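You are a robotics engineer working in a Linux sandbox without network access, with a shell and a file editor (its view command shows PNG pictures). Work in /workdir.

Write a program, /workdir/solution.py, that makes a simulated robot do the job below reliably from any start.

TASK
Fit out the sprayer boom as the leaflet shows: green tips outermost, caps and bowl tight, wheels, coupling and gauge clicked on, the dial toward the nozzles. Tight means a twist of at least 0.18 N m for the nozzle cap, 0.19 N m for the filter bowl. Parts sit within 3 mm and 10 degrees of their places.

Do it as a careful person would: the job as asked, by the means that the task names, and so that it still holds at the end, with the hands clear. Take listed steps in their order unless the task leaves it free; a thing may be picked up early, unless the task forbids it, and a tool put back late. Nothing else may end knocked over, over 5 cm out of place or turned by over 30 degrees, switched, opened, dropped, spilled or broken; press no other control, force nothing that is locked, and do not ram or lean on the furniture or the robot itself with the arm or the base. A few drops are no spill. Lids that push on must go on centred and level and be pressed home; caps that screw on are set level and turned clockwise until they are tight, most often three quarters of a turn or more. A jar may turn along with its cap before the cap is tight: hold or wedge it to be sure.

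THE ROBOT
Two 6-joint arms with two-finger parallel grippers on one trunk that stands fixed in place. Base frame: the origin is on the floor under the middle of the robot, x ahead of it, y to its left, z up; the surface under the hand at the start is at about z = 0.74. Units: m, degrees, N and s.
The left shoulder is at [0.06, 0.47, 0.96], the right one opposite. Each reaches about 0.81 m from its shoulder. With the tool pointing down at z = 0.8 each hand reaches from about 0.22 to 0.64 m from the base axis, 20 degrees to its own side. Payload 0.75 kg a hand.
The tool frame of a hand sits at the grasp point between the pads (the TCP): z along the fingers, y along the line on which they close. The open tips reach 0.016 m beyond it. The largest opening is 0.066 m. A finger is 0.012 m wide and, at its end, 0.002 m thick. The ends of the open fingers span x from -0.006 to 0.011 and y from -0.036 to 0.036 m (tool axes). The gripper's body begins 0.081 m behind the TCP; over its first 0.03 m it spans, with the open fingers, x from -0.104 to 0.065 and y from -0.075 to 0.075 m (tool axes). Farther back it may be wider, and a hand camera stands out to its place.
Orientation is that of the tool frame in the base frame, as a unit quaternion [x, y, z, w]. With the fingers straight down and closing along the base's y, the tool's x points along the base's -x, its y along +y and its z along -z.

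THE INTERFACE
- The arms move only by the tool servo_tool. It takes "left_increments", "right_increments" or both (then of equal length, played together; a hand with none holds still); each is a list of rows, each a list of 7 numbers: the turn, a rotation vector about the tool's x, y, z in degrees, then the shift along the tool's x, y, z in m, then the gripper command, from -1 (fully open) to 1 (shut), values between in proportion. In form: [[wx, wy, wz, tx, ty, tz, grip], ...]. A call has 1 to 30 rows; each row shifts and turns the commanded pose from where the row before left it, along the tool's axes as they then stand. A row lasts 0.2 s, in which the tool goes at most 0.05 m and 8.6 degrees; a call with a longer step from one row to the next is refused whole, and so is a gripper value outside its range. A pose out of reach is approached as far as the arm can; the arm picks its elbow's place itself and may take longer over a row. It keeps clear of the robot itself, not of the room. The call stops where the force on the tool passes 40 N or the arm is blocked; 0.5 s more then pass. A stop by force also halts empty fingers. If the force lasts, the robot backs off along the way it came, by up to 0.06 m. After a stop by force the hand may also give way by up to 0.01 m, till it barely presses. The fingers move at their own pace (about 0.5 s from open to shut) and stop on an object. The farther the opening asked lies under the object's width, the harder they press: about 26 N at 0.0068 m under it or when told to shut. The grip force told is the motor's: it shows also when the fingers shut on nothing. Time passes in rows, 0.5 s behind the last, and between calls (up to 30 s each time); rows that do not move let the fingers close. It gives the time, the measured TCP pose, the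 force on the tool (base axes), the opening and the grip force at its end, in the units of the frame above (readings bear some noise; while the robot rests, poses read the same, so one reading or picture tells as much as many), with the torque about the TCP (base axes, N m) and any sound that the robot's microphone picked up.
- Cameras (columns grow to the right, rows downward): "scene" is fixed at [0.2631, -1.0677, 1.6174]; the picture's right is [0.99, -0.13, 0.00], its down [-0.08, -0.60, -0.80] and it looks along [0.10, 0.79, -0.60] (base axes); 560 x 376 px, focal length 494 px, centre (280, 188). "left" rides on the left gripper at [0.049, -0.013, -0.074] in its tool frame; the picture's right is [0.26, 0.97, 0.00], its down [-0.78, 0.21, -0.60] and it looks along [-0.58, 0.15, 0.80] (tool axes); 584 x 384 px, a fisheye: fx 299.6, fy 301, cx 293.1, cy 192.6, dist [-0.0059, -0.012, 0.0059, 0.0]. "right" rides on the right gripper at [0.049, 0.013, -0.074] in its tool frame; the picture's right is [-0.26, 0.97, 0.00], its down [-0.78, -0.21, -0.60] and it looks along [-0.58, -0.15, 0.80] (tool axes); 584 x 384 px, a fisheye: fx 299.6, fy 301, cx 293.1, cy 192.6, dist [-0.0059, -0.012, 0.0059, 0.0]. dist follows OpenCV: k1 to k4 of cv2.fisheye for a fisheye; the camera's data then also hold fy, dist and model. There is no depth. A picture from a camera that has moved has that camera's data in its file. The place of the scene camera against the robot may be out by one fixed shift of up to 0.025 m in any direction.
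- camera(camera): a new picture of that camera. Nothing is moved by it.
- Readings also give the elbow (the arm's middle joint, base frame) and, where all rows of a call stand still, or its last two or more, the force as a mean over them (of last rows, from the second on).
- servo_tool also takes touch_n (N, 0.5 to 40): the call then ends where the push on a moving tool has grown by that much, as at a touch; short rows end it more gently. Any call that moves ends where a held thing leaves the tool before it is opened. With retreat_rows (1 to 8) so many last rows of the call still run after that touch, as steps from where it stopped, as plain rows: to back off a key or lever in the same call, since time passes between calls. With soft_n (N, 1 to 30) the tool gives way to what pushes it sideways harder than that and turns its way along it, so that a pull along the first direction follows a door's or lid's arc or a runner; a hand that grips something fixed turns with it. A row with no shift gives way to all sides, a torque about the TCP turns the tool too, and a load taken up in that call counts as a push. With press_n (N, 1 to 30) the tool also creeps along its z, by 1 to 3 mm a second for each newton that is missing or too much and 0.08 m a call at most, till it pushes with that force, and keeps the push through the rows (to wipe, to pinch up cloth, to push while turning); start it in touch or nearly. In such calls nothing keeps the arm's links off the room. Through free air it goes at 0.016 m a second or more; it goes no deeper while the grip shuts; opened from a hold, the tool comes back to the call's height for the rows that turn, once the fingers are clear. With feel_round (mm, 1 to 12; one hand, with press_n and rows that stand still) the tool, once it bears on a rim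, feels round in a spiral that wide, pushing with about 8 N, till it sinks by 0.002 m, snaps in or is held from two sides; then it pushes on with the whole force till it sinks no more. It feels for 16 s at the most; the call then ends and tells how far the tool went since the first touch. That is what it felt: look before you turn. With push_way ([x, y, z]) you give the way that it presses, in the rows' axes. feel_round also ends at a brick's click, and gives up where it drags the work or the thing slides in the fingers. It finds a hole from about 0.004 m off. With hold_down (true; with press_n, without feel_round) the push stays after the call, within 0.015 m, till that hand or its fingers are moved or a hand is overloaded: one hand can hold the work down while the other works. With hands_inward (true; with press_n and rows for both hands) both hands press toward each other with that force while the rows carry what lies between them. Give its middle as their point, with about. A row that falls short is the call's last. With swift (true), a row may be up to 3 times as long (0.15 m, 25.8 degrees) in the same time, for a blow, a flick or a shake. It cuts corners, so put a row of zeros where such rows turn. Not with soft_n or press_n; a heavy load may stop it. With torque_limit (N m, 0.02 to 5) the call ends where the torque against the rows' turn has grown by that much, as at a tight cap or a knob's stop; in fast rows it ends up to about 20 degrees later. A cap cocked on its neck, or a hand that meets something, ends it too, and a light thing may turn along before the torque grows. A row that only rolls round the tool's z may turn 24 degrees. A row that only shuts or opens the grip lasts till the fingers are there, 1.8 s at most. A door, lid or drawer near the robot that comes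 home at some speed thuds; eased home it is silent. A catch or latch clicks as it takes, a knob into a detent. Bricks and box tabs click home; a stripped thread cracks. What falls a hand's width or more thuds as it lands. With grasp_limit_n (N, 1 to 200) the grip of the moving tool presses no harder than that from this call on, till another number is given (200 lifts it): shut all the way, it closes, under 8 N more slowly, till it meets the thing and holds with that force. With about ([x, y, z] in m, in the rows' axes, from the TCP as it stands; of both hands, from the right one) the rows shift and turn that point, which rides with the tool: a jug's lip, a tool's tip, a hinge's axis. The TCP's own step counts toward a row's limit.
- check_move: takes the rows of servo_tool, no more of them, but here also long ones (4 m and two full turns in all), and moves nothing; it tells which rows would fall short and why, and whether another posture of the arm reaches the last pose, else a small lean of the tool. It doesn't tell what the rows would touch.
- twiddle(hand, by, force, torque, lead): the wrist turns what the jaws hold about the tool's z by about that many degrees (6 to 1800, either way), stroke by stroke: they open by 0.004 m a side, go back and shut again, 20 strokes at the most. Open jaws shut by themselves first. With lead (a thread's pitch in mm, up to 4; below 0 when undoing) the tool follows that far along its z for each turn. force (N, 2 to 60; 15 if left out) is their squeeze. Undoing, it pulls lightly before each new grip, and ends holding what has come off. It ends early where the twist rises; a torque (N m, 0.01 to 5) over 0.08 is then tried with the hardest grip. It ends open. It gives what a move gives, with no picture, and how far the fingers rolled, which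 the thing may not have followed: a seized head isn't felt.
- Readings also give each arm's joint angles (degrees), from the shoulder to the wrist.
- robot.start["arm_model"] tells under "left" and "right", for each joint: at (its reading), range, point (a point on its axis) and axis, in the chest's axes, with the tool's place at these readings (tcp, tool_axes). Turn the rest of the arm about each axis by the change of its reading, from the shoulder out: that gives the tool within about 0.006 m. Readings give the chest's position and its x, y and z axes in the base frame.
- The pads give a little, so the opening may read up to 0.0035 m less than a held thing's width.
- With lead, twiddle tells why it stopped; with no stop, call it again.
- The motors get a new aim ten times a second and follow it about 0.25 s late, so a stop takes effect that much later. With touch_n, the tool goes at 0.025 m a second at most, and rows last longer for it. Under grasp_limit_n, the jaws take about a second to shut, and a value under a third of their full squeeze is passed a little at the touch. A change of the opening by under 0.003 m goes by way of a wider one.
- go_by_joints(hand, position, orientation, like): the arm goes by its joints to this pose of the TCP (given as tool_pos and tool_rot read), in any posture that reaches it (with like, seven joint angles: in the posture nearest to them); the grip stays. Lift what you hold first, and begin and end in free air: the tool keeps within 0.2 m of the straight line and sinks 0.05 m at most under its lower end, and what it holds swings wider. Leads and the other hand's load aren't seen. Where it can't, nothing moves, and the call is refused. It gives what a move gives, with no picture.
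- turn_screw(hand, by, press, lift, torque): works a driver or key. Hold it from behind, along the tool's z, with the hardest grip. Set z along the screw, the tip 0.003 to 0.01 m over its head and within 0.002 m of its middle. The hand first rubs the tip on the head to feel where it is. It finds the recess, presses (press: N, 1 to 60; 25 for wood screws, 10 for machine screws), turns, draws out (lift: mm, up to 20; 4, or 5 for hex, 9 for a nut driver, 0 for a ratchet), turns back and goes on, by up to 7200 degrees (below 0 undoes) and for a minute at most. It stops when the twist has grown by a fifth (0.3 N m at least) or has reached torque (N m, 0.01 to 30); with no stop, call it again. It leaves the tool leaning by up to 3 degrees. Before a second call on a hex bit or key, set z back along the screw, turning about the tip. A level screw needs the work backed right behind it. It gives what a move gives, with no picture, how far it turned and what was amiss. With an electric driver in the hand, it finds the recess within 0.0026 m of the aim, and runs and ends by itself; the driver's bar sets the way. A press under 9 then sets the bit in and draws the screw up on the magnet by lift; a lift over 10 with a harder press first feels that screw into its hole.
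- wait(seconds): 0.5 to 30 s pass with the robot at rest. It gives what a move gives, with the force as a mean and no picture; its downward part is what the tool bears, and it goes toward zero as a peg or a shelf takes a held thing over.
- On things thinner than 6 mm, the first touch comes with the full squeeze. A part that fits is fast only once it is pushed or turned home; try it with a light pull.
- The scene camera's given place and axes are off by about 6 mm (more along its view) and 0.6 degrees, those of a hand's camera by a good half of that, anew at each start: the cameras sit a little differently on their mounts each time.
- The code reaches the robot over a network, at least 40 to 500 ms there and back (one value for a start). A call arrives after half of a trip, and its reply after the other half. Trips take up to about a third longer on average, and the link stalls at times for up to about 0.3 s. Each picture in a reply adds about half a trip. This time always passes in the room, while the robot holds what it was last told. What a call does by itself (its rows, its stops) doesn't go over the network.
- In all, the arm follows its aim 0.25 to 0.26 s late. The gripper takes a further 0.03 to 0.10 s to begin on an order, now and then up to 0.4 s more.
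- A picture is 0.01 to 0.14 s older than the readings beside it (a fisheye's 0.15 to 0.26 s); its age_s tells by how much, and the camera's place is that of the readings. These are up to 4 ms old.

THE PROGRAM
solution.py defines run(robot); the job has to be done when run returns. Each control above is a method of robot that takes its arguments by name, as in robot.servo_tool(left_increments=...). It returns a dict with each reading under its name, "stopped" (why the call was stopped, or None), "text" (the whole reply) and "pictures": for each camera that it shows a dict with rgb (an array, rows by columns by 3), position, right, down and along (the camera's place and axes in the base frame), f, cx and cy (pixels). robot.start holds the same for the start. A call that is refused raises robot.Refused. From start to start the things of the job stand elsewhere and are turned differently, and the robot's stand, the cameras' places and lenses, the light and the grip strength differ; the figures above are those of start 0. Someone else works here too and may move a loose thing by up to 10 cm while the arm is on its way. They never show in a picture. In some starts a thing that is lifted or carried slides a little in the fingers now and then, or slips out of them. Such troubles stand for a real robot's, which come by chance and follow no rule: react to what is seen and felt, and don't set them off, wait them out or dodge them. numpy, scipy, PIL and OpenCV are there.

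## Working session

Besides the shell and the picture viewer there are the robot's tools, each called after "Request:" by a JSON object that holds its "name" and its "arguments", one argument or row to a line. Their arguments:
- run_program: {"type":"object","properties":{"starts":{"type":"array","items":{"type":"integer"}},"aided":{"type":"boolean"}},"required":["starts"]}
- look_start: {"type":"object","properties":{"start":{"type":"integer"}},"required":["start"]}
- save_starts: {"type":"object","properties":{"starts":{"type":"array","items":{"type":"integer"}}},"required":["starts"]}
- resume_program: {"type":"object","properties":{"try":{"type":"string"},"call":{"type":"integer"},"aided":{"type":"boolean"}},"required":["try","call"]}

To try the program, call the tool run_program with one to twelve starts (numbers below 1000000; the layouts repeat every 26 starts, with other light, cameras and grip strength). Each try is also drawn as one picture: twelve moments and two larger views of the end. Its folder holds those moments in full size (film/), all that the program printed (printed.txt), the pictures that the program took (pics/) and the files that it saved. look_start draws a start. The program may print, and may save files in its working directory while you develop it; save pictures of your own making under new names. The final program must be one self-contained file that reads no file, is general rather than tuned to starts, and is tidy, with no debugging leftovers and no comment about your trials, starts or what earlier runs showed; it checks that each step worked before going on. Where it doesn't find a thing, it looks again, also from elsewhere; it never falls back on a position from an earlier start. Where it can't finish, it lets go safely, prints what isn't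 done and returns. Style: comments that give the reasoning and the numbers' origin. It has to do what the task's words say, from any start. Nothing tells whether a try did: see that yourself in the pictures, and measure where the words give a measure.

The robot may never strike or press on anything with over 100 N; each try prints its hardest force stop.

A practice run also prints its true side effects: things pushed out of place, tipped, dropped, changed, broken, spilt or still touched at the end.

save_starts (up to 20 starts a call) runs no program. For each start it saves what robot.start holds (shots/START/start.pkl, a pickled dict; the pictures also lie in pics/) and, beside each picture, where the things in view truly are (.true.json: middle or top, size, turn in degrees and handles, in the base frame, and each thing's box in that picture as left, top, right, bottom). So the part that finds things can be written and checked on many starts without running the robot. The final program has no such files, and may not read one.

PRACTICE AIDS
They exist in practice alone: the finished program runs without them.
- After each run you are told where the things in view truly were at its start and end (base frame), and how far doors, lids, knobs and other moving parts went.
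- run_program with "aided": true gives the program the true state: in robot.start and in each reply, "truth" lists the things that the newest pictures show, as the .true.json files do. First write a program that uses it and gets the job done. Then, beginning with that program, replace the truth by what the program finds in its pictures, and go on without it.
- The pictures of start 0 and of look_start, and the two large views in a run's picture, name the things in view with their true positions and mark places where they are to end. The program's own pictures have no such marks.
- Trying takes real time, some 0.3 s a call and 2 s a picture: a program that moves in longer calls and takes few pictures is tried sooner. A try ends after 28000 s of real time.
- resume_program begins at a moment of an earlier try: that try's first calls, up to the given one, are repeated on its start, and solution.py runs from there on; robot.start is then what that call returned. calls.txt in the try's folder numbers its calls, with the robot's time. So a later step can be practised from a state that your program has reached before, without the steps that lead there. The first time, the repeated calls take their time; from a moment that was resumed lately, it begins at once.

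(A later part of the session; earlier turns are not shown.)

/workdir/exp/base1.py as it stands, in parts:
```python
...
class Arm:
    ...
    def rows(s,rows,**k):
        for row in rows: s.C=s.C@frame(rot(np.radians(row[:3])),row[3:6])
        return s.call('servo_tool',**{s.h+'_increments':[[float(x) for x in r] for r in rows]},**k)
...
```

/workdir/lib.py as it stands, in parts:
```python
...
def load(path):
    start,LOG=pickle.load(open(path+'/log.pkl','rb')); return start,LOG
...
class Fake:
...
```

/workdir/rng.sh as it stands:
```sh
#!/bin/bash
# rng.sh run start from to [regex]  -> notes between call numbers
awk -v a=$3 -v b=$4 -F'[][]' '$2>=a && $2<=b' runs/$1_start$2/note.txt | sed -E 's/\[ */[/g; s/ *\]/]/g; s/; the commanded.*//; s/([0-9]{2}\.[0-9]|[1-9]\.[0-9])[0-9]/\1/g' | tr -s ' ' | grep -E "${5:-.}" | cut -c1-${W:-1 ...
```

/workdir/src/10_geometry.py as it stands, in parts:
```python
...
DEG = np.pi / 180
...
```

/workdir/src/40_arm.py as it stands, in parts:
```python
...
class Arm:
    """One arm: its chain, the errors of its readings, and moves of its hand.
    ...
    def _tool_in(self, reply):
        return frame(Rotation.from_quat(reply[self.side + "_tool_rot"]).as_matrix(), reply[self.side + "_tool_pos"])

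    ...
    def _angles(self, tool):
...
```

```bash
cd /workdir && echo 134; ./rng.sh 017 134 64 92; echo 135; ./rng.sh 017 135 286 310; echo 139; ./rng.sh 017 139 218 240; grep -l "heard: pop" runs/017_start*/note.txt
```

```text
134
[66] pick red tip [0.56 0.05 0.75] left rescue 7.1 pitch 34 lean 34 open 17.0
[68] boom 0.53 467 [0.24 0.11 0.53] [0.13 -0.01 -0.01]
[70] boom 0.59 96 [1.1 0.54 0.46] [-0.13 -0.19 -0.1]
[70] guess 0 10 [(252, (0.65), (0.86)), (99, (0.56), (0.78))] [-0.1 0.01 -0.08] 0
[70] guess 42 13 [(227, (0.4), (0.82)), (85, (0.32), (0.57))] [1.6 2.3 -0.7] 9
[70] guess 180 22 [(246, (0.64), (0.94)), (60, (0.41), (0.79))] [-0.17 0.46 0.11] 0
[70] guess 180 32 [(229, (0.48), (0.83)), (67, (0.27), (0.41))] [4.0 -4.2 -0.05] 13
[70] guess 39 12 [(224, (0.43), (0.81)), (85, (0.26), (0.56))] [1.7 2.5 -0.12] 9
[70] guess 38 2 [(208, (0.39), (0.92)), (109, (0.31), (0.68))] [7.4 6.6 0.15] 3
[70] guess 32 2 [(223, (0.45), (0.86)), (92, (0.41), (0.77))] [2.2 4.1 -0.5] 23
[70] guess 105 12 [(222, (0.65), (0.87)), (44, (0.33), (0.4))] [-2.5 8.6 0.24] 3
[70] moved [-8.7 4.5 9.5] [-0.03 0.03 -0.] tilt 0 
[70] pick red tip [0.55 0.05 0.76] left rescue 6.6 pitch 28 lean 28 open 16.9
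[72] boom 0.57 472 [0.35 -0.04 0.14] [0.06 -0.11 -0.06]
[74] boom 0.59 107 [0.89 0.49 0.05] [0.01 -0.03 -0.03]
[74] guess 102 20 [(244, (0.7), (0.85)), (110, (0.41), (0.7))] [-5.7 -0.89 0.82] 11
[74] guess 0 10 [(233, (0.61), (0.82)), (171, (0.59), (0.84))] [-0.17 0.13 -0.04] 2
[74] guess 102 21 [(245, (0.68), (0.86)), (105, (0.31), (0.57))] [-1.9 4.3 -0.29] 17
[74] guess 41 13 [(213, (0.48), (0.77)), (165, (0.34), (0.74))] [-0.08 2.0 -0.65] 8
[74] guess 180 22 [(225, (0.59), (0.91)), (163, (0.51), (0.88))] [0.14 0.39 -0.07] 6
[74] guess 39 13 [(203, (0.44), (0.74)), (150, (0.35), (0.61))] [2.2 4. -0.61] 32
[74] guess 180 32 [(213, (0.4), (0.74)), (149, (0.48), (0.78))] [-1.5 -3.1 -0.1] 22
[74] guess 102 11 [(206, (0.63), (0.85)), (142, (0.34), (0.76))] [-0.41 12.6 0.12] 32
[74] moved [0. 0.11 -0.04] [0.05 -0.05 0.] tilt 0 
[75] settle [0.79 -0.32 0.27] [0.7 -1.2 1.7]
[76] settle [3.0 1.7 1.8] [-4. 4.3 1.4]
[77] settle [-9.6 -9.9 -12.3] [2.2 -2.4 -0.5]
[78] settle [-2.2 -2.8 -3.1] [0.3 -0.7 -0.8]
[79] settle [3.0 1.3 3.7] [-1. 1. 4.8]
[80] TROUBLE the left hand has met something
[80] pick red tip [0.55 0.05 0.76] left rescue 7.0 pitch 25 lean 25 open 16.9
[84] boom 0.54 1067 [0.4 -0.19 0.55] [-0.02 -0.03 -0.05]
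[86] boom 0.64 685 [0.15 0.57 -0.29] [-0.16 0. 0.05]
[86] guess 0 10 [(272, (0.54), (0.91)), (239, (0.59), (0.87))] [-0.18 -0.11 -0.07] 6
[86] guess 102 21 [(279, (0.62), (0.93)), (199, (0.29), (0.72))] [-1.6 0.34 0.41] 10
[86] guess 103 21 [(271, (0.63), (0.93)), (205, (0.32), (0.73))] [-1.6 0.01 0.79] 9
[86] guess 38 12 [(250, (0.5), (0.92)), (238, (0.38), (0.86))] [0.79 0.69 -1.4] 19
[86] guess 37 12 [(243, (0.35), (0.87)), (239, (0.4), (0.86))] [-0.96 1.6 -1.4] 16
[86] guess 180 32 [(242, (0.33), (0.81)), (247, (0.75), (0.8))] [-1.1 -1.7 -0.06] 17
[86] moved [0.34 -0.21 0.09] [-0.06 0.07 -0.] tilt 0 
[87] settle [6.2 0.95 -4.1] [-1.2 0.3 2.3]
[88] settle [2.4 1.5 -2.2] [8.1 -9.2 -1.7]
[89] settle [1.3 -0.85 -0.07] [7.8 -9.7 -1.8]
[90] settle [0.17 0.23 -0.] [-3.9 5.1 1.7]
[91] shut 10.6 23.5 pinch [-1.1 0.22 -4.4]
135
[289] guess 103 10 [(121, (0.44), (0.55)), (136, (0.38), (0.57))] [0.83 -0.97 -1.0] 4
[289] guess 106 12 [(120, (0.46), (0.49)), (122, (0.41), (0.51))] [-2.7 1.3 -0.94] 8
[289] guess 0 0 [(111, (0.33), (0.47)), (101, (0.18), (0.42))] [0.13 3.1 -0.57] 18
[289] guess 36 2 [(109, (0.37), (0.48)), (84, (0.25), (0.39))] [0.55 3.6 -0.15] 5
[289] guess 35 2 [(111, (0.35), (0.48)), (87, (0.26), (0.39))] [0.87 3.4 -0.17] 2
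[289] guess 180 22 [(105, (0.31), (0.42)), (121, (0.37), (0.49))] [-2.2 1.1 -0.06] 1
[289] moved [4.8 -2.9 -2.4] [2.2 0.96 3.1] tilt 105 
[290] settle [-1.6 -1.2 1.0] [-5. 0.4 1.1]
[291] settle [-0.39 -0.28 -0.66] [-4. -0.6 1.8]
[292] feel 11.6 2.9
[293] shut 10.7 32.9 pinch [0.48 0.29 -2.5]
[295] slid? 0.26 0.4 1.4
[295] held 0.39 w 10.7 pinch [-3.1 0.02 -2.7] dfoot [-3.6 -1.0 -0.45] drot [0.17 -0.61 2.3] 
[298] boom 0.66 128 [0.45 0.68 -0.79] [0.24 0.23 0.14]
[298] slid? 0.51 0.48 1.0
[298] held 0.51 w 10.7 pinch [-2.7 0.13 -2.4] dfoot [0.21 0.49 -1.4] drot [-0.78 -5.1 -1.0] 
[299] settle [7.0 -4.6 -4.3] [0.9 0.2 10.2]
[300] settle [8.3 -5.3 -4.6] [1. 2.1 19.6]
[301] TROUBLE the left hand has met something
[304] boom 0.56 166 [1.1 1.0 -0.35] [0.04 0.12 -0.33]
[304] slid? 0.35 0.32 1.0
[304] held 0.35 w 10.7 pinch [-3.1 -0.06 -2.2] dfoot [-0.35 -0.26 0.08] drot [-0.18 -0.33 0.2] 
[305] settle [0.54 0.83 0.19] [-1.7 1.5 1.1]
[306] push foot [0.53 -0.7 -0.6] goal -1.0 F [0.3, 0.5, 1.3] w 10.7
[307] push foot [0.46 -0.92 -1.2] goal -3.0 F [-1.9, 2.5, 5.4] w 10.7
[310] SEAT green tip at -150 mm along the boom 2 t 783.9
[310] pick green tip [0.3 0.15 0.75] left relay 39 5.6 pitch 83 lean 22 open 19.8
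139
[218] boom 0.54 104 [0.4 -0.87 -0.19] [-0.07 0.48 -0.13]
[218] guess 0 0 [(184, (0.65), (0.76)), (187, (0.64), (0.76))] [-0.73 -0.48 -0.42] 10
[218] guess 95 10 [(178, (0.7), (0.72)), (114, (0.27), (0.46))] [-8.5 3.1 1.6] 21
[218] guess 95 10 [(177, (0.69), (0.72)), (113, (0.28), (0.46))] [-8.4 3.3 1.7] 19
[218] guess 31 1 [(151, (0.37), (0.68)), (153, (0.32), (0.68))] [0.82 -0.22 0.1] 6
[218] guess 34 2 [(153, (0.41), (0.68)), (137, (0.25), (0.55))] [-4.1 3.2 -0.86] 17
[218] guess 180 22 [(120, (0.48), (0.48)), (127, (0.21), (0.5))] [-4.4 -8.3 0.39] 2
[218] moved [0.01 -0.92 -0.04] [-0.07 -0.04 -0.] tilt 0 
[219] settle [-0.95 0.12 -0.53] [0.6 -0.9 2.]
[220] settle [1.0 -0.98 0.6] [-1.7 2.1 1.2]
[221] shut 10.5 33.1 pinch [-0.82 0.96 -4.7]
[223] boom 0.56 105 [0.15 -0.96 -0.55] [0.03 0.45 -0.12]
[223] slid? 0.43 0.46 1.0
[223] held 0.43 w 10.5 pinch [-1.5 0.17 -4.5] dfoot [-0.12 -1.2 -0.16] drot [-2.4 2.5 -6.7] 
[226] boom 0.59 162 [-0.43 -0.57 -0.35] [-0.01 -0.24 -0.14]
[226] slid? 0.44 0.5 1.0
[226] held 0.44 w 10.5 pinch [-1.8 -0.07 -3.8] dfoot [0.2 0.35 0.33] drot [-6.1 2.0 -5.6] 
[228] boom 0.45 112 [-1.2 0.22 0.43] [-0.11 0.07 0.06]
[228] slid? 0.45 0.5 1.0
[228] held 0.45 w 10.5 pinch [-2.1 0.03 -3.4] dfoot [0.11 -0.07 0.13] drot [-3.6 1.6 -6.2] 
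[229] settle [-3.8 2.9 -6.1] [-6. 8. 1.]
[230] settle [-4.9 4.2 -6.1] [7.1 -8.7 -1.9]
[231] settle [-5.3 0.84 -5.9] [1.2 -1.3 -1.1]
[232] settle [-5.3 2.2 -6.4] [-6.1 7.8 1.2]
[233] TROUBLE the left hand has met something
[236] boom 0.63 414 [0.74 -0.64 1.8] [-0.02 0.64 0.26]
[236] slid? 0.35 0.41 1.0
[236] held 0.35 w 10.5 pinch [-2.1 -0.05 -3.0] dfoot [0.16 -0.36 0.31] drot [0.73 0.84 -0.65] 
[237] settle [-1.9 -1.6 -0.52] [-2. 5.6 2.2]
[238] push foot [0.99 -1.2 1.1] goal -1.0 F [1.0, -1.3, 1.7] w 10.5
runs/017_start138/note.txt
```

```bash
cd /workdir && export OMP_NUM_THREADS=1 && cat lib.py | head -70 && cat > e11.py <<'EOF'
from lib import *
path,a,b=sys.argv[1],int(sys.argv[2]),int(sys.argv[3])
start,LOG=pickle.load(open('runs/'+path+'/log.pkl','rb')); C=[e for e in LOG if e[0]!='x']
for n in range(a,b+1):
    name,k,r=C[n-1]
    if name=='camera': print(n,'camera'); continue
    side='left' if 'left_increments' in k else 'right'; arm=Arm(Fake(start),side); T=arm._tool_in(r); rows=np.array(k[side+'_increments'])
    print(n,side,len(rows),'pos',(T[:3,3]*1e3).round(1),'z',T[:3,2].round(2),'x',T[:3,0].round(2),'q',(arm._angles(T)/DEG).round(1),'sum',(rows[:,3:6].sum(0)*1e3).round(1),'t',r['time_s'])
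EOF
python3 e11.py 017_start134 73 81; echo; python3 e11.py 017_start135 296 306; echo; python3 e11.py 017_start139 225 237; echo; python3 e11.py 016_start116 187 206
```

```text
import glob,pickle,json,sys,os,time
for f in sorted(glob.glob('/workdir/src/*.py')): exec(compile(open(f).read(),f,'exec'))
np.set_printoptions(suppress=True,linewidth=200,precision=2)
def load(path):
    start,LOG=pickle.load(open(path+'/log.pkl','rb')); return start,LOG
def pic(entry):
    p=list(entry[2]['pictures'].values())[0]; return dict(p,rgb=cv2.imdecode(p['rgb'],1))
def save(name,rgb): cv2.imwrite('/workdir/v/'+name,np.clip(np.asarray(rgb),0,255).astype(np.uint8)[:,:,::-1])
def montage(ims,cols):
    ims=list(ims)+[0*ims[0]]*(-len(ims)%cols)
    return np.vstack([np.hstack(ims[i:i+cols]) for i in range(0,len(ims),cols)])
class Fake:
    def __init__(s,start): s.start=start
def sub(f,a,b):
    s=open(f).read(); assert s.count(a)==1,(f,a,s.count(a)); open(f,'w').write(s.replace(a,b))
class Replay:
    def __init__(s,start): s.start=start
    def camera(s,camera): return {'text':'','pictures':{camera:s.next}}
def replay_views(path):
    start,LOG=load(path); rb=Replay(start); A={h:Arm(rb,h) for h in('left','right')}; out=[]
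    for e in LOG:
        if e[0]=='servo_tool':
            for a in A.values(): a.reply=e[2]; a.tool=a._tool_in(e[2])
        if e[0]=='camera':
            a=A[e[1]['camera']]; rb.next=pic(e); out.append((a,a.look()))
    for a in A.values(): a.reply=start
    return list(A.values()),out
def calibrated(s):
    arms,V=replay_views(f'runs/007_start{s}'); B=Boom(arms); B.pose,c=pickle.load(open(f'runs/007_start{s}/cal.pkl','rb'))
    for a,(e,m) in zip(arms,c): a.error,a.mount=e,m
    return arms,B,[(a,a.placed(v)) for a,v in V[:22]]
def truth(s):
    T={}
    for f in glob.glob(f'/workdir/shots/{s%26}/pics/*.true.json'):
        for t in json.load(open(f))['things']: T[t['name'],tuple(t['centre'])]=t
    return list(T.values())
NAMES={'nozzle strainer':'strainer','green spray tip':'green tip','red spray tip':'red tip','nozzle cap':'cap','pressure gauge':'gauge','hose coupling':'coupling','gauge block':'block'}
def note(*a): pass
def calls(path):
    start,LOG=load(path); out={};n=0
    for e in LOG:
        if e[0]=='x': out.setdefault(('x',n),[]).append(e); continue
        n+=1; out[n]=e
    return out
def sheet(path,ns,cols=3,name='a.png',scale=1):
    C=calls(path); ims=[]
    for n in ns:
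        while C[n][0]!='camera': n-=1
        p=pic(C[n]); im=cv2.resize(p['rgb'],None,fx=scale,fy=scale,interpolation=cv2.INTER_AREA if scale<1 else cv2.INTER_CUBIC)
        cv2.putText(im,str(n),(5,20),0,.6,(255,0,255),2); ims.append(im)
    save(name,montage(ims,cols))
def recal(path):
    arms,V=replay_views(path); B=Boom(arms); C=calls(path); ns=[n for n in C if isinstance(n,int) and C[n][0]=='camera']
    if not os.path.exists(path+'/cal.pkl'):
        for a in arms:
            mine=[v for b,v in V if b is a][:8]; a.find_mount(mine[:3])
            for v in mine: B.sight(a,v)
        pickle.dump((B.pose,[(a.error,a.mount) for a in arms]),open(path+'/cal.pkl','wb'))
    B.pose,c=pickle.load(open(path+'/cal.pkl','rb'))
    for a,(e,m) in zip(arms,c): a.error,a.mount=e,m
    return arms,B,{n:(a,a.placed(v)) for n,(a,v) in zip(ns,V)}
def overlay(v,solids,scale=1.5):
    im=cv2.resize(np.clip(v.rgb,0,255).astype(np.uint8),None,fx=scale,fy=scale,interpolation=cv2.INTER_CUBIC)
    for sh,po in solids:
        P=apply(po,sh.edges(apply(inv(po),v.eye))[0]); px=v.project(P); k=v.shows(px); P,px=P[k],px[k]
        if len(P):
            for p in px[v.expect(px,[(sh,po)])[0]>norm(P-v.eye)-.5*MM]: im[int((p[1]+.5)*scale),int((p[0]+.5)*scale)]=(0,255,0)
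    return im
def kept(path,name):
    C=calls(path); out=[]
73 left 18 pos [548.2  45.3 853.1] z [ 0.47  0.08 -0.88] x [-0.81 -0.37 -0.46] q [-48.2  72.8  21.4  25.2  71.5 -76. ] sum [-65.6 -46.3  30.4] t 262.2
74 camera
75 left 19 pos [545.5  44.5 797.3] z [ 0.47  0.08 -0.88] x [-0.81 -0.37 -0.46] q [-48.4  76.1  25.4  26.3  65.2 -79.5] sum [30.   9.1 50.2] t 269.6
76 left 4 pos [543.7  45.7 784.1] z [ 0.46  0.09 -0.88] x [-0.81 -0.36 -0.46] q [-48.4  76.9  26.4  26.6  63.9 -79.9] sum [ 0.7  3.4 10.8] t 271.0
77 left 1 pos [551.1  38.2 803.4] z [ 0.49  0.06 -0.87] x [-0.8  -0.38 -0.47] q [-48.4  76.8  23.2  26.5  64.7 -79.7] sum [-16.3  -9.5 -19.5] t 271.9
78 left 3 pos [547.1  42.9 791.3] z [ 0.48  0.07 -0.88] x [-0.81 -0.36 -0.47] q [-48.4  76.5  25.9  26.8  63.5 -79.8] sum [6.4 7.3 7.7] t 273.1
79 left 1 pos [544.8  45.5 782.5] z [ 0.46  0.08 -0.88] x [-0.81 -0.36 -0.46] q [-48.3  77.4  25.7  26.4  64.  -79.8] sum [12.5  9.4 17.4] t 273.9
80 left 3 pos [545.6  46.  781.8] z [ 0.46  0.08 -0.88] x [-0.81 -0.35 -0.46] q [-48.3  77.3  26.2  26.6  63.5 -79.5] sum [-2.5 -6.1 -8.6] t 275.1
81 left 11 pos [543.7  50.  846.1] z [ 0.45  0.09 -0.89] x [-0.82 -0.35 -0.45] q [-48.1  72.   24.   25.   71.1 -75.7] sum [-40.1 -10.8 -71.7] t 301.1

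296 left 30 pos [426.3 118.8 854.6] z [-0.14 -0.64 -0.75] x [-0.89 -0.25  0.38] q [-29.5  43.5  82.6 -51.8  53.  -19.8] sum [ -40.9 -206.7   83.3] t 753.4
297 left 19 pos [306.1  69.8 773. ] z [-0.2  -0.65 -0.73] x [-0.04 -0.74  0.67] q [-43.4  47.3  98.6 -75.5  39.1 -63.1] sum [ 29.7  53.3 114.8] t 757.9
298 camera
299 left 2 pos [311.4  66.7 776.7] z [-0.18 -0.74 -0.64] x [-0.04 -0.65  0.76] q [-41.5  48.7 100.1 -87.4  42.8 -49.3] sum [-7.  -0.1  1.4] t 760.1
300 left 3 pos [312.   66.1 777.6] z [-0.18 -0.75 -0.64] x [-0.04 -0.64  0.77] q [-41.5  48.6 100.4 -88.5  42.8 -48.3] sum [-3.8  6.9  6. ] t 761.4
301 left 4 pos [311.5  66.5 777.6] z [-0.18 -0.75 -0.64] x [-0.04 -0.64  0.76] q [-41.5  48.6 100.3 -87.9  42.9 -48.6] sum [ 9.8 -7.2 -6.3] t 763.0
302 left 30 pos [293.7 140.9 856.7] z [-0.2  -0.37 -0.91] x [-0.56  0.8  -0.21] q [-42.9  28.  101.9 -33.2  48.4  36.3] sum [ 67.8  70.3 -94. ] t 770.0
303 left 18 pos [304.4 167.6 775.1] z [-0.1  -0.25 -0.96] x [ 0.3   0.91 -0.27] q [-43.7  36.6 105.9 -26.4  34.1  86.1] sum [46.3 14.  76.3] t 774.3
304 camera
305 left 5 pos [310.8 162.8 764.7] z [-0.08 -0.26 -0.96] x [ 0.28  0.92 -0.27] q [-43.8  38.8 104.7 -26.9  32.3  85.6] sum [-2.8 11.   8.9] t 777.0
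306 left 3 pos [310.4 161.9 759.5] z [-0.08 -0.26 -0.96] x [ 0.29  0.92 -0.27] q [-44.   39.6 104.8 -27.6  31.3  86.7] sum [ 4.1 -4.8  7.2] t 778.3

225 left 2 pos [322.3 -65.6 775.2] z [-0.29 -0.4  -0.87] x [ 0.55  0.67 -0.5 ] q [-54.9  68.1  46.6 -33.1  59.3  90. ] sum [0. 0. 0.] t 557.4
226 camera
227 left 8 pos [329.5 -67.4 781.2] z [-0.4  -0.37 -0.84] x [ 0.61  0.58 -0.54] q [-53.1  74.4  33.6 -34.6  71.6  94.3] sum [ 1.   8.3 -9.4] t 560.8
228 camera
229 left 4 pos [328.7 -69.9 775.9] z [-0.45 -0.34 -0.83] x [ 0.67  0.49 -0.56] q [-52.8  80.5  22.9 -35.1  79.3  98.6] sum [1.  0.9 4.5] t 563.3
230 left 3 pos [328.7 -71.4 776.6] z [-0.44 -0.34 -0.83] x [ 0.67  0.48 -0.56] q [-52.9  80.2  23.3 -34.8  78.7  99. ] sum [-12.8   2.1  -8.5] t 564.7
231 left 3 pos [326.4 -69.  776.7] z [-0.45 -0.33 -0.83] x [ 0.67  0.48 -0.56] q [-53.   79.7  24.3 -34.8  78.8  99.2] sum [ 2.5 -1.  -2. ] t 566.0
232 left 3 pos [327.5 -70.  777.1] z [-0.45 -0.33 -0.83] x [ 0.67  0.48 -0.56] q [-52.9  80.4  22.8 -34.9  79.5  98.8] sum [10.3 -1.7 10.1] t 567.4
233 left 2 pos [327.5 -70.4 778.9] z [-0.45 -0.33 -0.83] x [ 0.67  0.48 -0.56] q [-52.9  80.3  22.7 -35.   79.7  98.8] sum [-6.7  1.1 -4.3] t 568.6
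234 left 30 pos [342.    1.9 861. ] z [ 0.38  0.18 -0.9 ] x [-0.91  0.23 -0.34] q [-67.9  57.1  49.2  25.9  76.7 -63.3] sum [ -4.4  11.6 -75.1] t 575.8
235 left 16 pos [345.4   0.4 790.1] z [ 0.59  0.16 -0.79] x [-0.77 -0.21 -0.61] q [ -71.4   62.3   58.5   42.4   64.  -107.4] sum [49.1  0.5 67.7] t 579.7
236 camera
237 left 6 pos [346.1  -1.8 774.9] z [ 0.6   0.17 -0.78] x [-0.76 -0.2  -0.62] q [ -71.8   64.9   57.1   43.9   63.9 -108.7] sum [ 9.9 -3.3 10.9] t 582.8

187 left 30 pos [426.5 172.8 870.3] z [ 0.62  0.43 -0.66] x [-0.58 -0.32 -0.75] q [ -57.7   43.8   82.9   54.3   68.2 -116.6] sum [ 127.7   55.9 -111.1] t 489.9
188 left 8 pos [427.4 173.6 802.6] z [ 0.64  0.43 -0.63] x [-0.54 -0.33 -0.77] q [ -58.    52.7   83.4   59.3   64.  -127.6] sum [52.  -5.3 43.6] t 492.1
189 camera
190 left 7 pos [427.3 173.  790.8] z [ 0.66  0.43 -0.62] x [-0.54 -0.31 -0.78] q [ -58.4   54.4   83.8   61.5   63.2 -129.8] sum [18.7  5.9 11.9] t 494.5
191 left 2 pos [427.3 172.8 790.7] z [ 0.66  0.43 -0.62] x [-0.54 -0.31 -0.78] q [ -58.4   54.4   83.8   61.5   63.2 -130. ] sum [4.1 0.4 1.2] t 495.5
192 left 3 pos [427.2 172.6 790.9] z [ 0.66  0.42 -0.62] x [-0.54 -0.31 -0.78] q [ -58.3   54.3   83.7   61.1   63.1 -129.7] sum [-10.3  -2.9  -3.3] t 496.7
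193 left 30 pos [369.1 223.5 810.1] z [-0.48  0.02 -0.87] x [-0.26  0.95  0.17] q [-31.7  49.5  75.9 -13.9  80.7  45.7] sum [ 0.3 40.6 11.5] t 503.5
194 left 20 pos [425.9 183.5 792.2] z [-0.49 -0.63 -0.61] x [ 0.37  0.48 -0.8 ] q [-19.1  60.1  71.4 -50.6  77.7 133.7] sum [-13.5  53.6  -8.5] t 508.1
195 camera
196 left 5 pos [433.4 179.2 791.3] z [-0.47 -0.63 -0.61] x [ 0.4   0.47 -0.79] q [-19.4  60.9  69.5 -50.5  77.4 134.1] sum [7.8 4.3 7.4] t 510.3
197 left 3 pos [434.1 179.  791.4] z [-0.47 -0.63 -0.61] x [ 0.4   0.47 -0.79] q [-19.4  61.   69.3 -50.6  77.4 134.1] sum [-6.   1.9 -6.4] t 511.4
198 left 6 pos [431.6 183.3 791.6] z [-0.47 -0.62 -0.63] x [ 0.4   0.49 -0.78] q [-19.3  60.   70.6 -49.4  76.6 133.4] sum [-4.6 -3.3 -9.8] t 513.5
199 camera
200 left 4 pos [434.4 181.9 790.2] z [-0.46 -0.66 -0.6 ] x [ 0.42  0.44 -0.8 ] q [-18.6  60.7  71.  -52.2  76.5 137.6] sum [14.4 -1.3 13.8] t 515.7
201 left 3 pos [435.1 181.2 790.1] z [-0.45 -0.66 -0.6 ] x [ 0.42  0.44 -0.8 ] q [-18.7  60.8  70.7 -52.1  76.5 137.5] sum [-8.   3.4 -4.7] t 516.9
202 left 30 pos [387.3 242.8 807.7] z [-0.02  0.51 -0.86] x [-0.93  0.32  0.2 ] q [-44.8  48.3  79.4  20.9  76.4 -32.4] sum [  2.6 -40.5  16.8] t 523.8
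203 left 21 pos [426.5 177.3 789.5] z [ 0.66  0.45 -0.6 ] x [-0.55 -0.25 -0.79] q [ -58.4   55.1   83.4   61.4   64.9 -126.9] sum [-21.3 -63.7 -16.3] t 528.5
204 camera
205 left 4 pos [428.3 173.3 788.3] z [ 0.67  0.49 -0.56] x [-0.56 -0.15 -0.81] q [ -59.3   57.9   80.1   62.1   69.  -122.2] sum [10.1 -4.   3. ] t 530.6
206 left 3 pos [428.5 173.  788.3] z [ 0.67  0.49 -0.56] x [-0.57 -0.15 -0.81] q [ -59.3   57.9   80.1   62.2   68.9 -122. ] sum [-8.   1.7 -1.4] t 531.7
```

```bash
cd /workdir && echo 132; ./rng.sh 017 132 232 252 "pick|held|TROUBLE|shut"; echo 134; ./rng.sh 017 134 649 664 "pick|held|TROUBLE|shut|slid"; for s in 83 70; do n=$(grep "slid too far" runs/016_start$s/note.txt | head -1 | sed -E 's/^\[([0-9]+).*/\1/'); echo $s; ./rng.sh 016 $s $((n-12)) $n "pick|held|TROUBLE|shut"; done; echo 136; ./rng.sh 017 136 526 552 "pick|held|TROUBLE|shut|!|moved"; echo 138; grep -B6 -A8 "heard: pop" runs/017_start138/note.txt | cut -c1-150; sed -n '/^class Fit/,/^# ---/p' src/30_vision.py
```

```text
132
[236] shut 10.8 19.4 pinch [-0.38 0.02 -4.1]
[238] held 0.39 w 10.8 pinch [-2.2 -0.23 -2.6] dfoot [0.63 -0.45 -1.3] drot [-2.8 13.1 -3.4] 
[241] held 0.35 w 10.8 pinch [-3.3 -0.1 -0.6] dfoot [-0.46 0.19 1.1] drot [2.3 3.7 1.7] 
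[249] held 0.5 w 10.8 pinch [-1.6 0.1 -1.4] dfoot [3.7 -0.67 -12.6] drot [-2.4 42.2 -3.5] 
[249] TROUBLE the green tip has slid too far in the fingers
[252] held 0.45 w 10.8 pinch [-1.4 -0.19 -1.6] dfoot [0.13 0.45 -0.67] drot [-1.0 1.6 2.8] 
134
[649] pick filter bowl [0.32 -0.17 0.77] right direct 1.9 pitch 30 lean 30 open 51.0
[656] shut 41.4 23.7 pinch [1.4 -0.55 -3.0]
[658] slid? 0.47 0.45 0.98
[658] held 0.47 w 41.0 pinch [1.4 -0.24 -3.6] dfoot [-0.03 0.2 -0.69] drot [0.15 0.07 -0.03] 
[660] slid? 0.22 0.53 1.3
[660] held 0.53 w 41.0 pinch [0.17 -0.29 -2.0] dfoot [-13.7 -0.06 6.6] drot [0.12 -16.6 0.25] 
[660] TROUBLE the filter bowl has slid too far in the fingers
[662] slid? 0.5 0.48 0.99
[662] held 0.5 w 41.0 pinch [0.18 -0.27 -2.0] dfoot [0.04 0.51 -0.01] drot [-0.59 0.04 0.13] 
83
[274] pick green tip [0.6 0.38 0.75] left relay 39 6.7 pitch 83 lean 24 open 19.8
[284] shut 10.6 32.9 pinch [1.1 -1.0 -3.0]
[286] held 0.37 w 10.6 pinch [0.81 0.28 1.0] dfoot [0.23 1.3 -3.3] drot [0.05 -22.0 -0.21] TRUE [2.9 3. 2.5] z[18. 47.] tilt 107 yaw 178
[286] TROUBLE the green tip has slid too far in the fingers
70
[270] shut 10.5 33.3 pinch [1.1 0.02 -2.0]
[272] held 0.29 w 10.5 pinch [0.82 -0.09 -1.8] dfoot [-0.47 0.23 -3.2] drot [8.3 -10.2 -1.2] TRUE [4.6 3.2 0.7] z[19. 48.] tilt 107 yaw 100
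[272] TROUBLE the red tip has slid too far in the fingers
136
[526] pick cap [0.61 -0.04 0.75] right rescue 8.1 pitch 43 lean 43 open 45.6
[530] moved [-1.4 -2.0 1.4] [0.64 -0.23 0.45] tilt 0 
[530] pick cap [0.61 -0.04 0.75] right rescue 8.4 pitch 41 lean 42 open 40.5
[534] moved [1.5 1.3 -0.72] [-0.29 -0.05 0.01] tilt 0 
[534] pick cap [0.61 -0.04 0.75] right rescue 7.8 pitch 41 lean 41 open 45.7
[538] moved [-1.0 -1.0 0.5] [0.3 -0.09 -0.22] tilt 1 
[544] shut 2.9 28.9 pinch [0.49 0.81 -5.2]
[544] TROUBLE the cap is not in the hand as it should be
[547] pick cap [0.61 -0.04 0.75] right rescue 8.6 pitch 35 lean 35 open 46.1
[551] moved [0. 0. 0.] [0. 0. 0.] tilt 1 
[551] TROUBLE the cap is no longer where it was
138
[769]     over foot [-0.97  1.08 25.28] goal 24.4 F [8.1, 9.0, -1.7] w 49.0
[770]     over foot [-0.43  1.19 21.93] goal 20.99 F [0.5, 1.0, 1.1] w 49.0
[771]     push foot [-0.73 -0.29 11.71] goal 13.93 F [0.9, 1.4, 1.3] w 49.0
[772]     push foot [-0.37 -0.1   2.81] goal 3.71 F [1.4, 2.1, 0.0] w 49.0
[773]    ! heard: snap
[773]     bear 6 foot [-0.1 -0.2 -0. ] goal 2.81 F [1.9, 1.8, 6.9] w 49.0
[774]    ! heard: pop
[775]    ! heard: snap
[781]     boom 0.63 658 [-0.54 -0.05 -0.29] [-0.03 -0.11 -0.05]
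[781]       seated 0.59 0.52 656 [-0.13  0.06 -0.21] [-0.35  0.53  0.01]
[781]       seated 0.59 0.52 656 [-0.14  0.05 -0.15] [-0.33  0.5   0.02]
[781]       seated 0.6 0.52 656 [-0.15  0.1  -0.21] [-0.31  0.54  0.15]
[781]       seated 0.6 0.52 655 [-0.12  0.01 -0.2 ] [-0.38  0.53 -0.14]
[781]   REVIEW gauge at -32 mm along the boom 1 (array([-0.12,  0.01, -0.2 ]), 1) home True fast True 
[781] SEAT coupling at 165 mm along the boom 1 t 1586.1
class Fit:
    """The pose at which a shape's edges lie best on those of some views.

    belief is the information on the starting pose: a turn about the pivot (a
    point of the shape, else its centre), then a shift, in the room's axes. share
    is the part of the edges in sight that were found, count their number.
    """

    EDGE_NOISE = 1.5    # px; more than the scatter, since neighbours err alike

    def __init__(self, views, shape, pose, belief, reaches, pivot=None):
        start, self.pose, pivot = pose, pose, shape.centre if pivot is None else pivot
        for reach in reaches:
            edges = [Edges(view, shape, self.pose, others, reach) for view, others in views]
            for blur in np.geomspace(0.6 * reach, max(0.8, 0.15 * reach), 7):
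                centre = apply(self.pose, pivot)
                miss, weight, slope = map(np.concatenate, zip(*(e.match(self.pose, centre, blur) for e in edges)))
                weighted = slope.T * weight / max(blur, self.EDGE_NOISE) ** 2
                moved = np.r_[rotvec(self.pose @ inv(start)), centre - apply(start, pivot)]
                self.information = weighted @ slope
                change = np.linalg.solve(self.information + belief, weighted @ miss - belief @ moved)
                self.pose = shift(change[3:]) @ turn_about(centre, rot(change[:3])) @ self.pose
        self.count = weight.sum()
        self.share = self.count / (len(weight) + 5)
        self.edges = edges  #D
```

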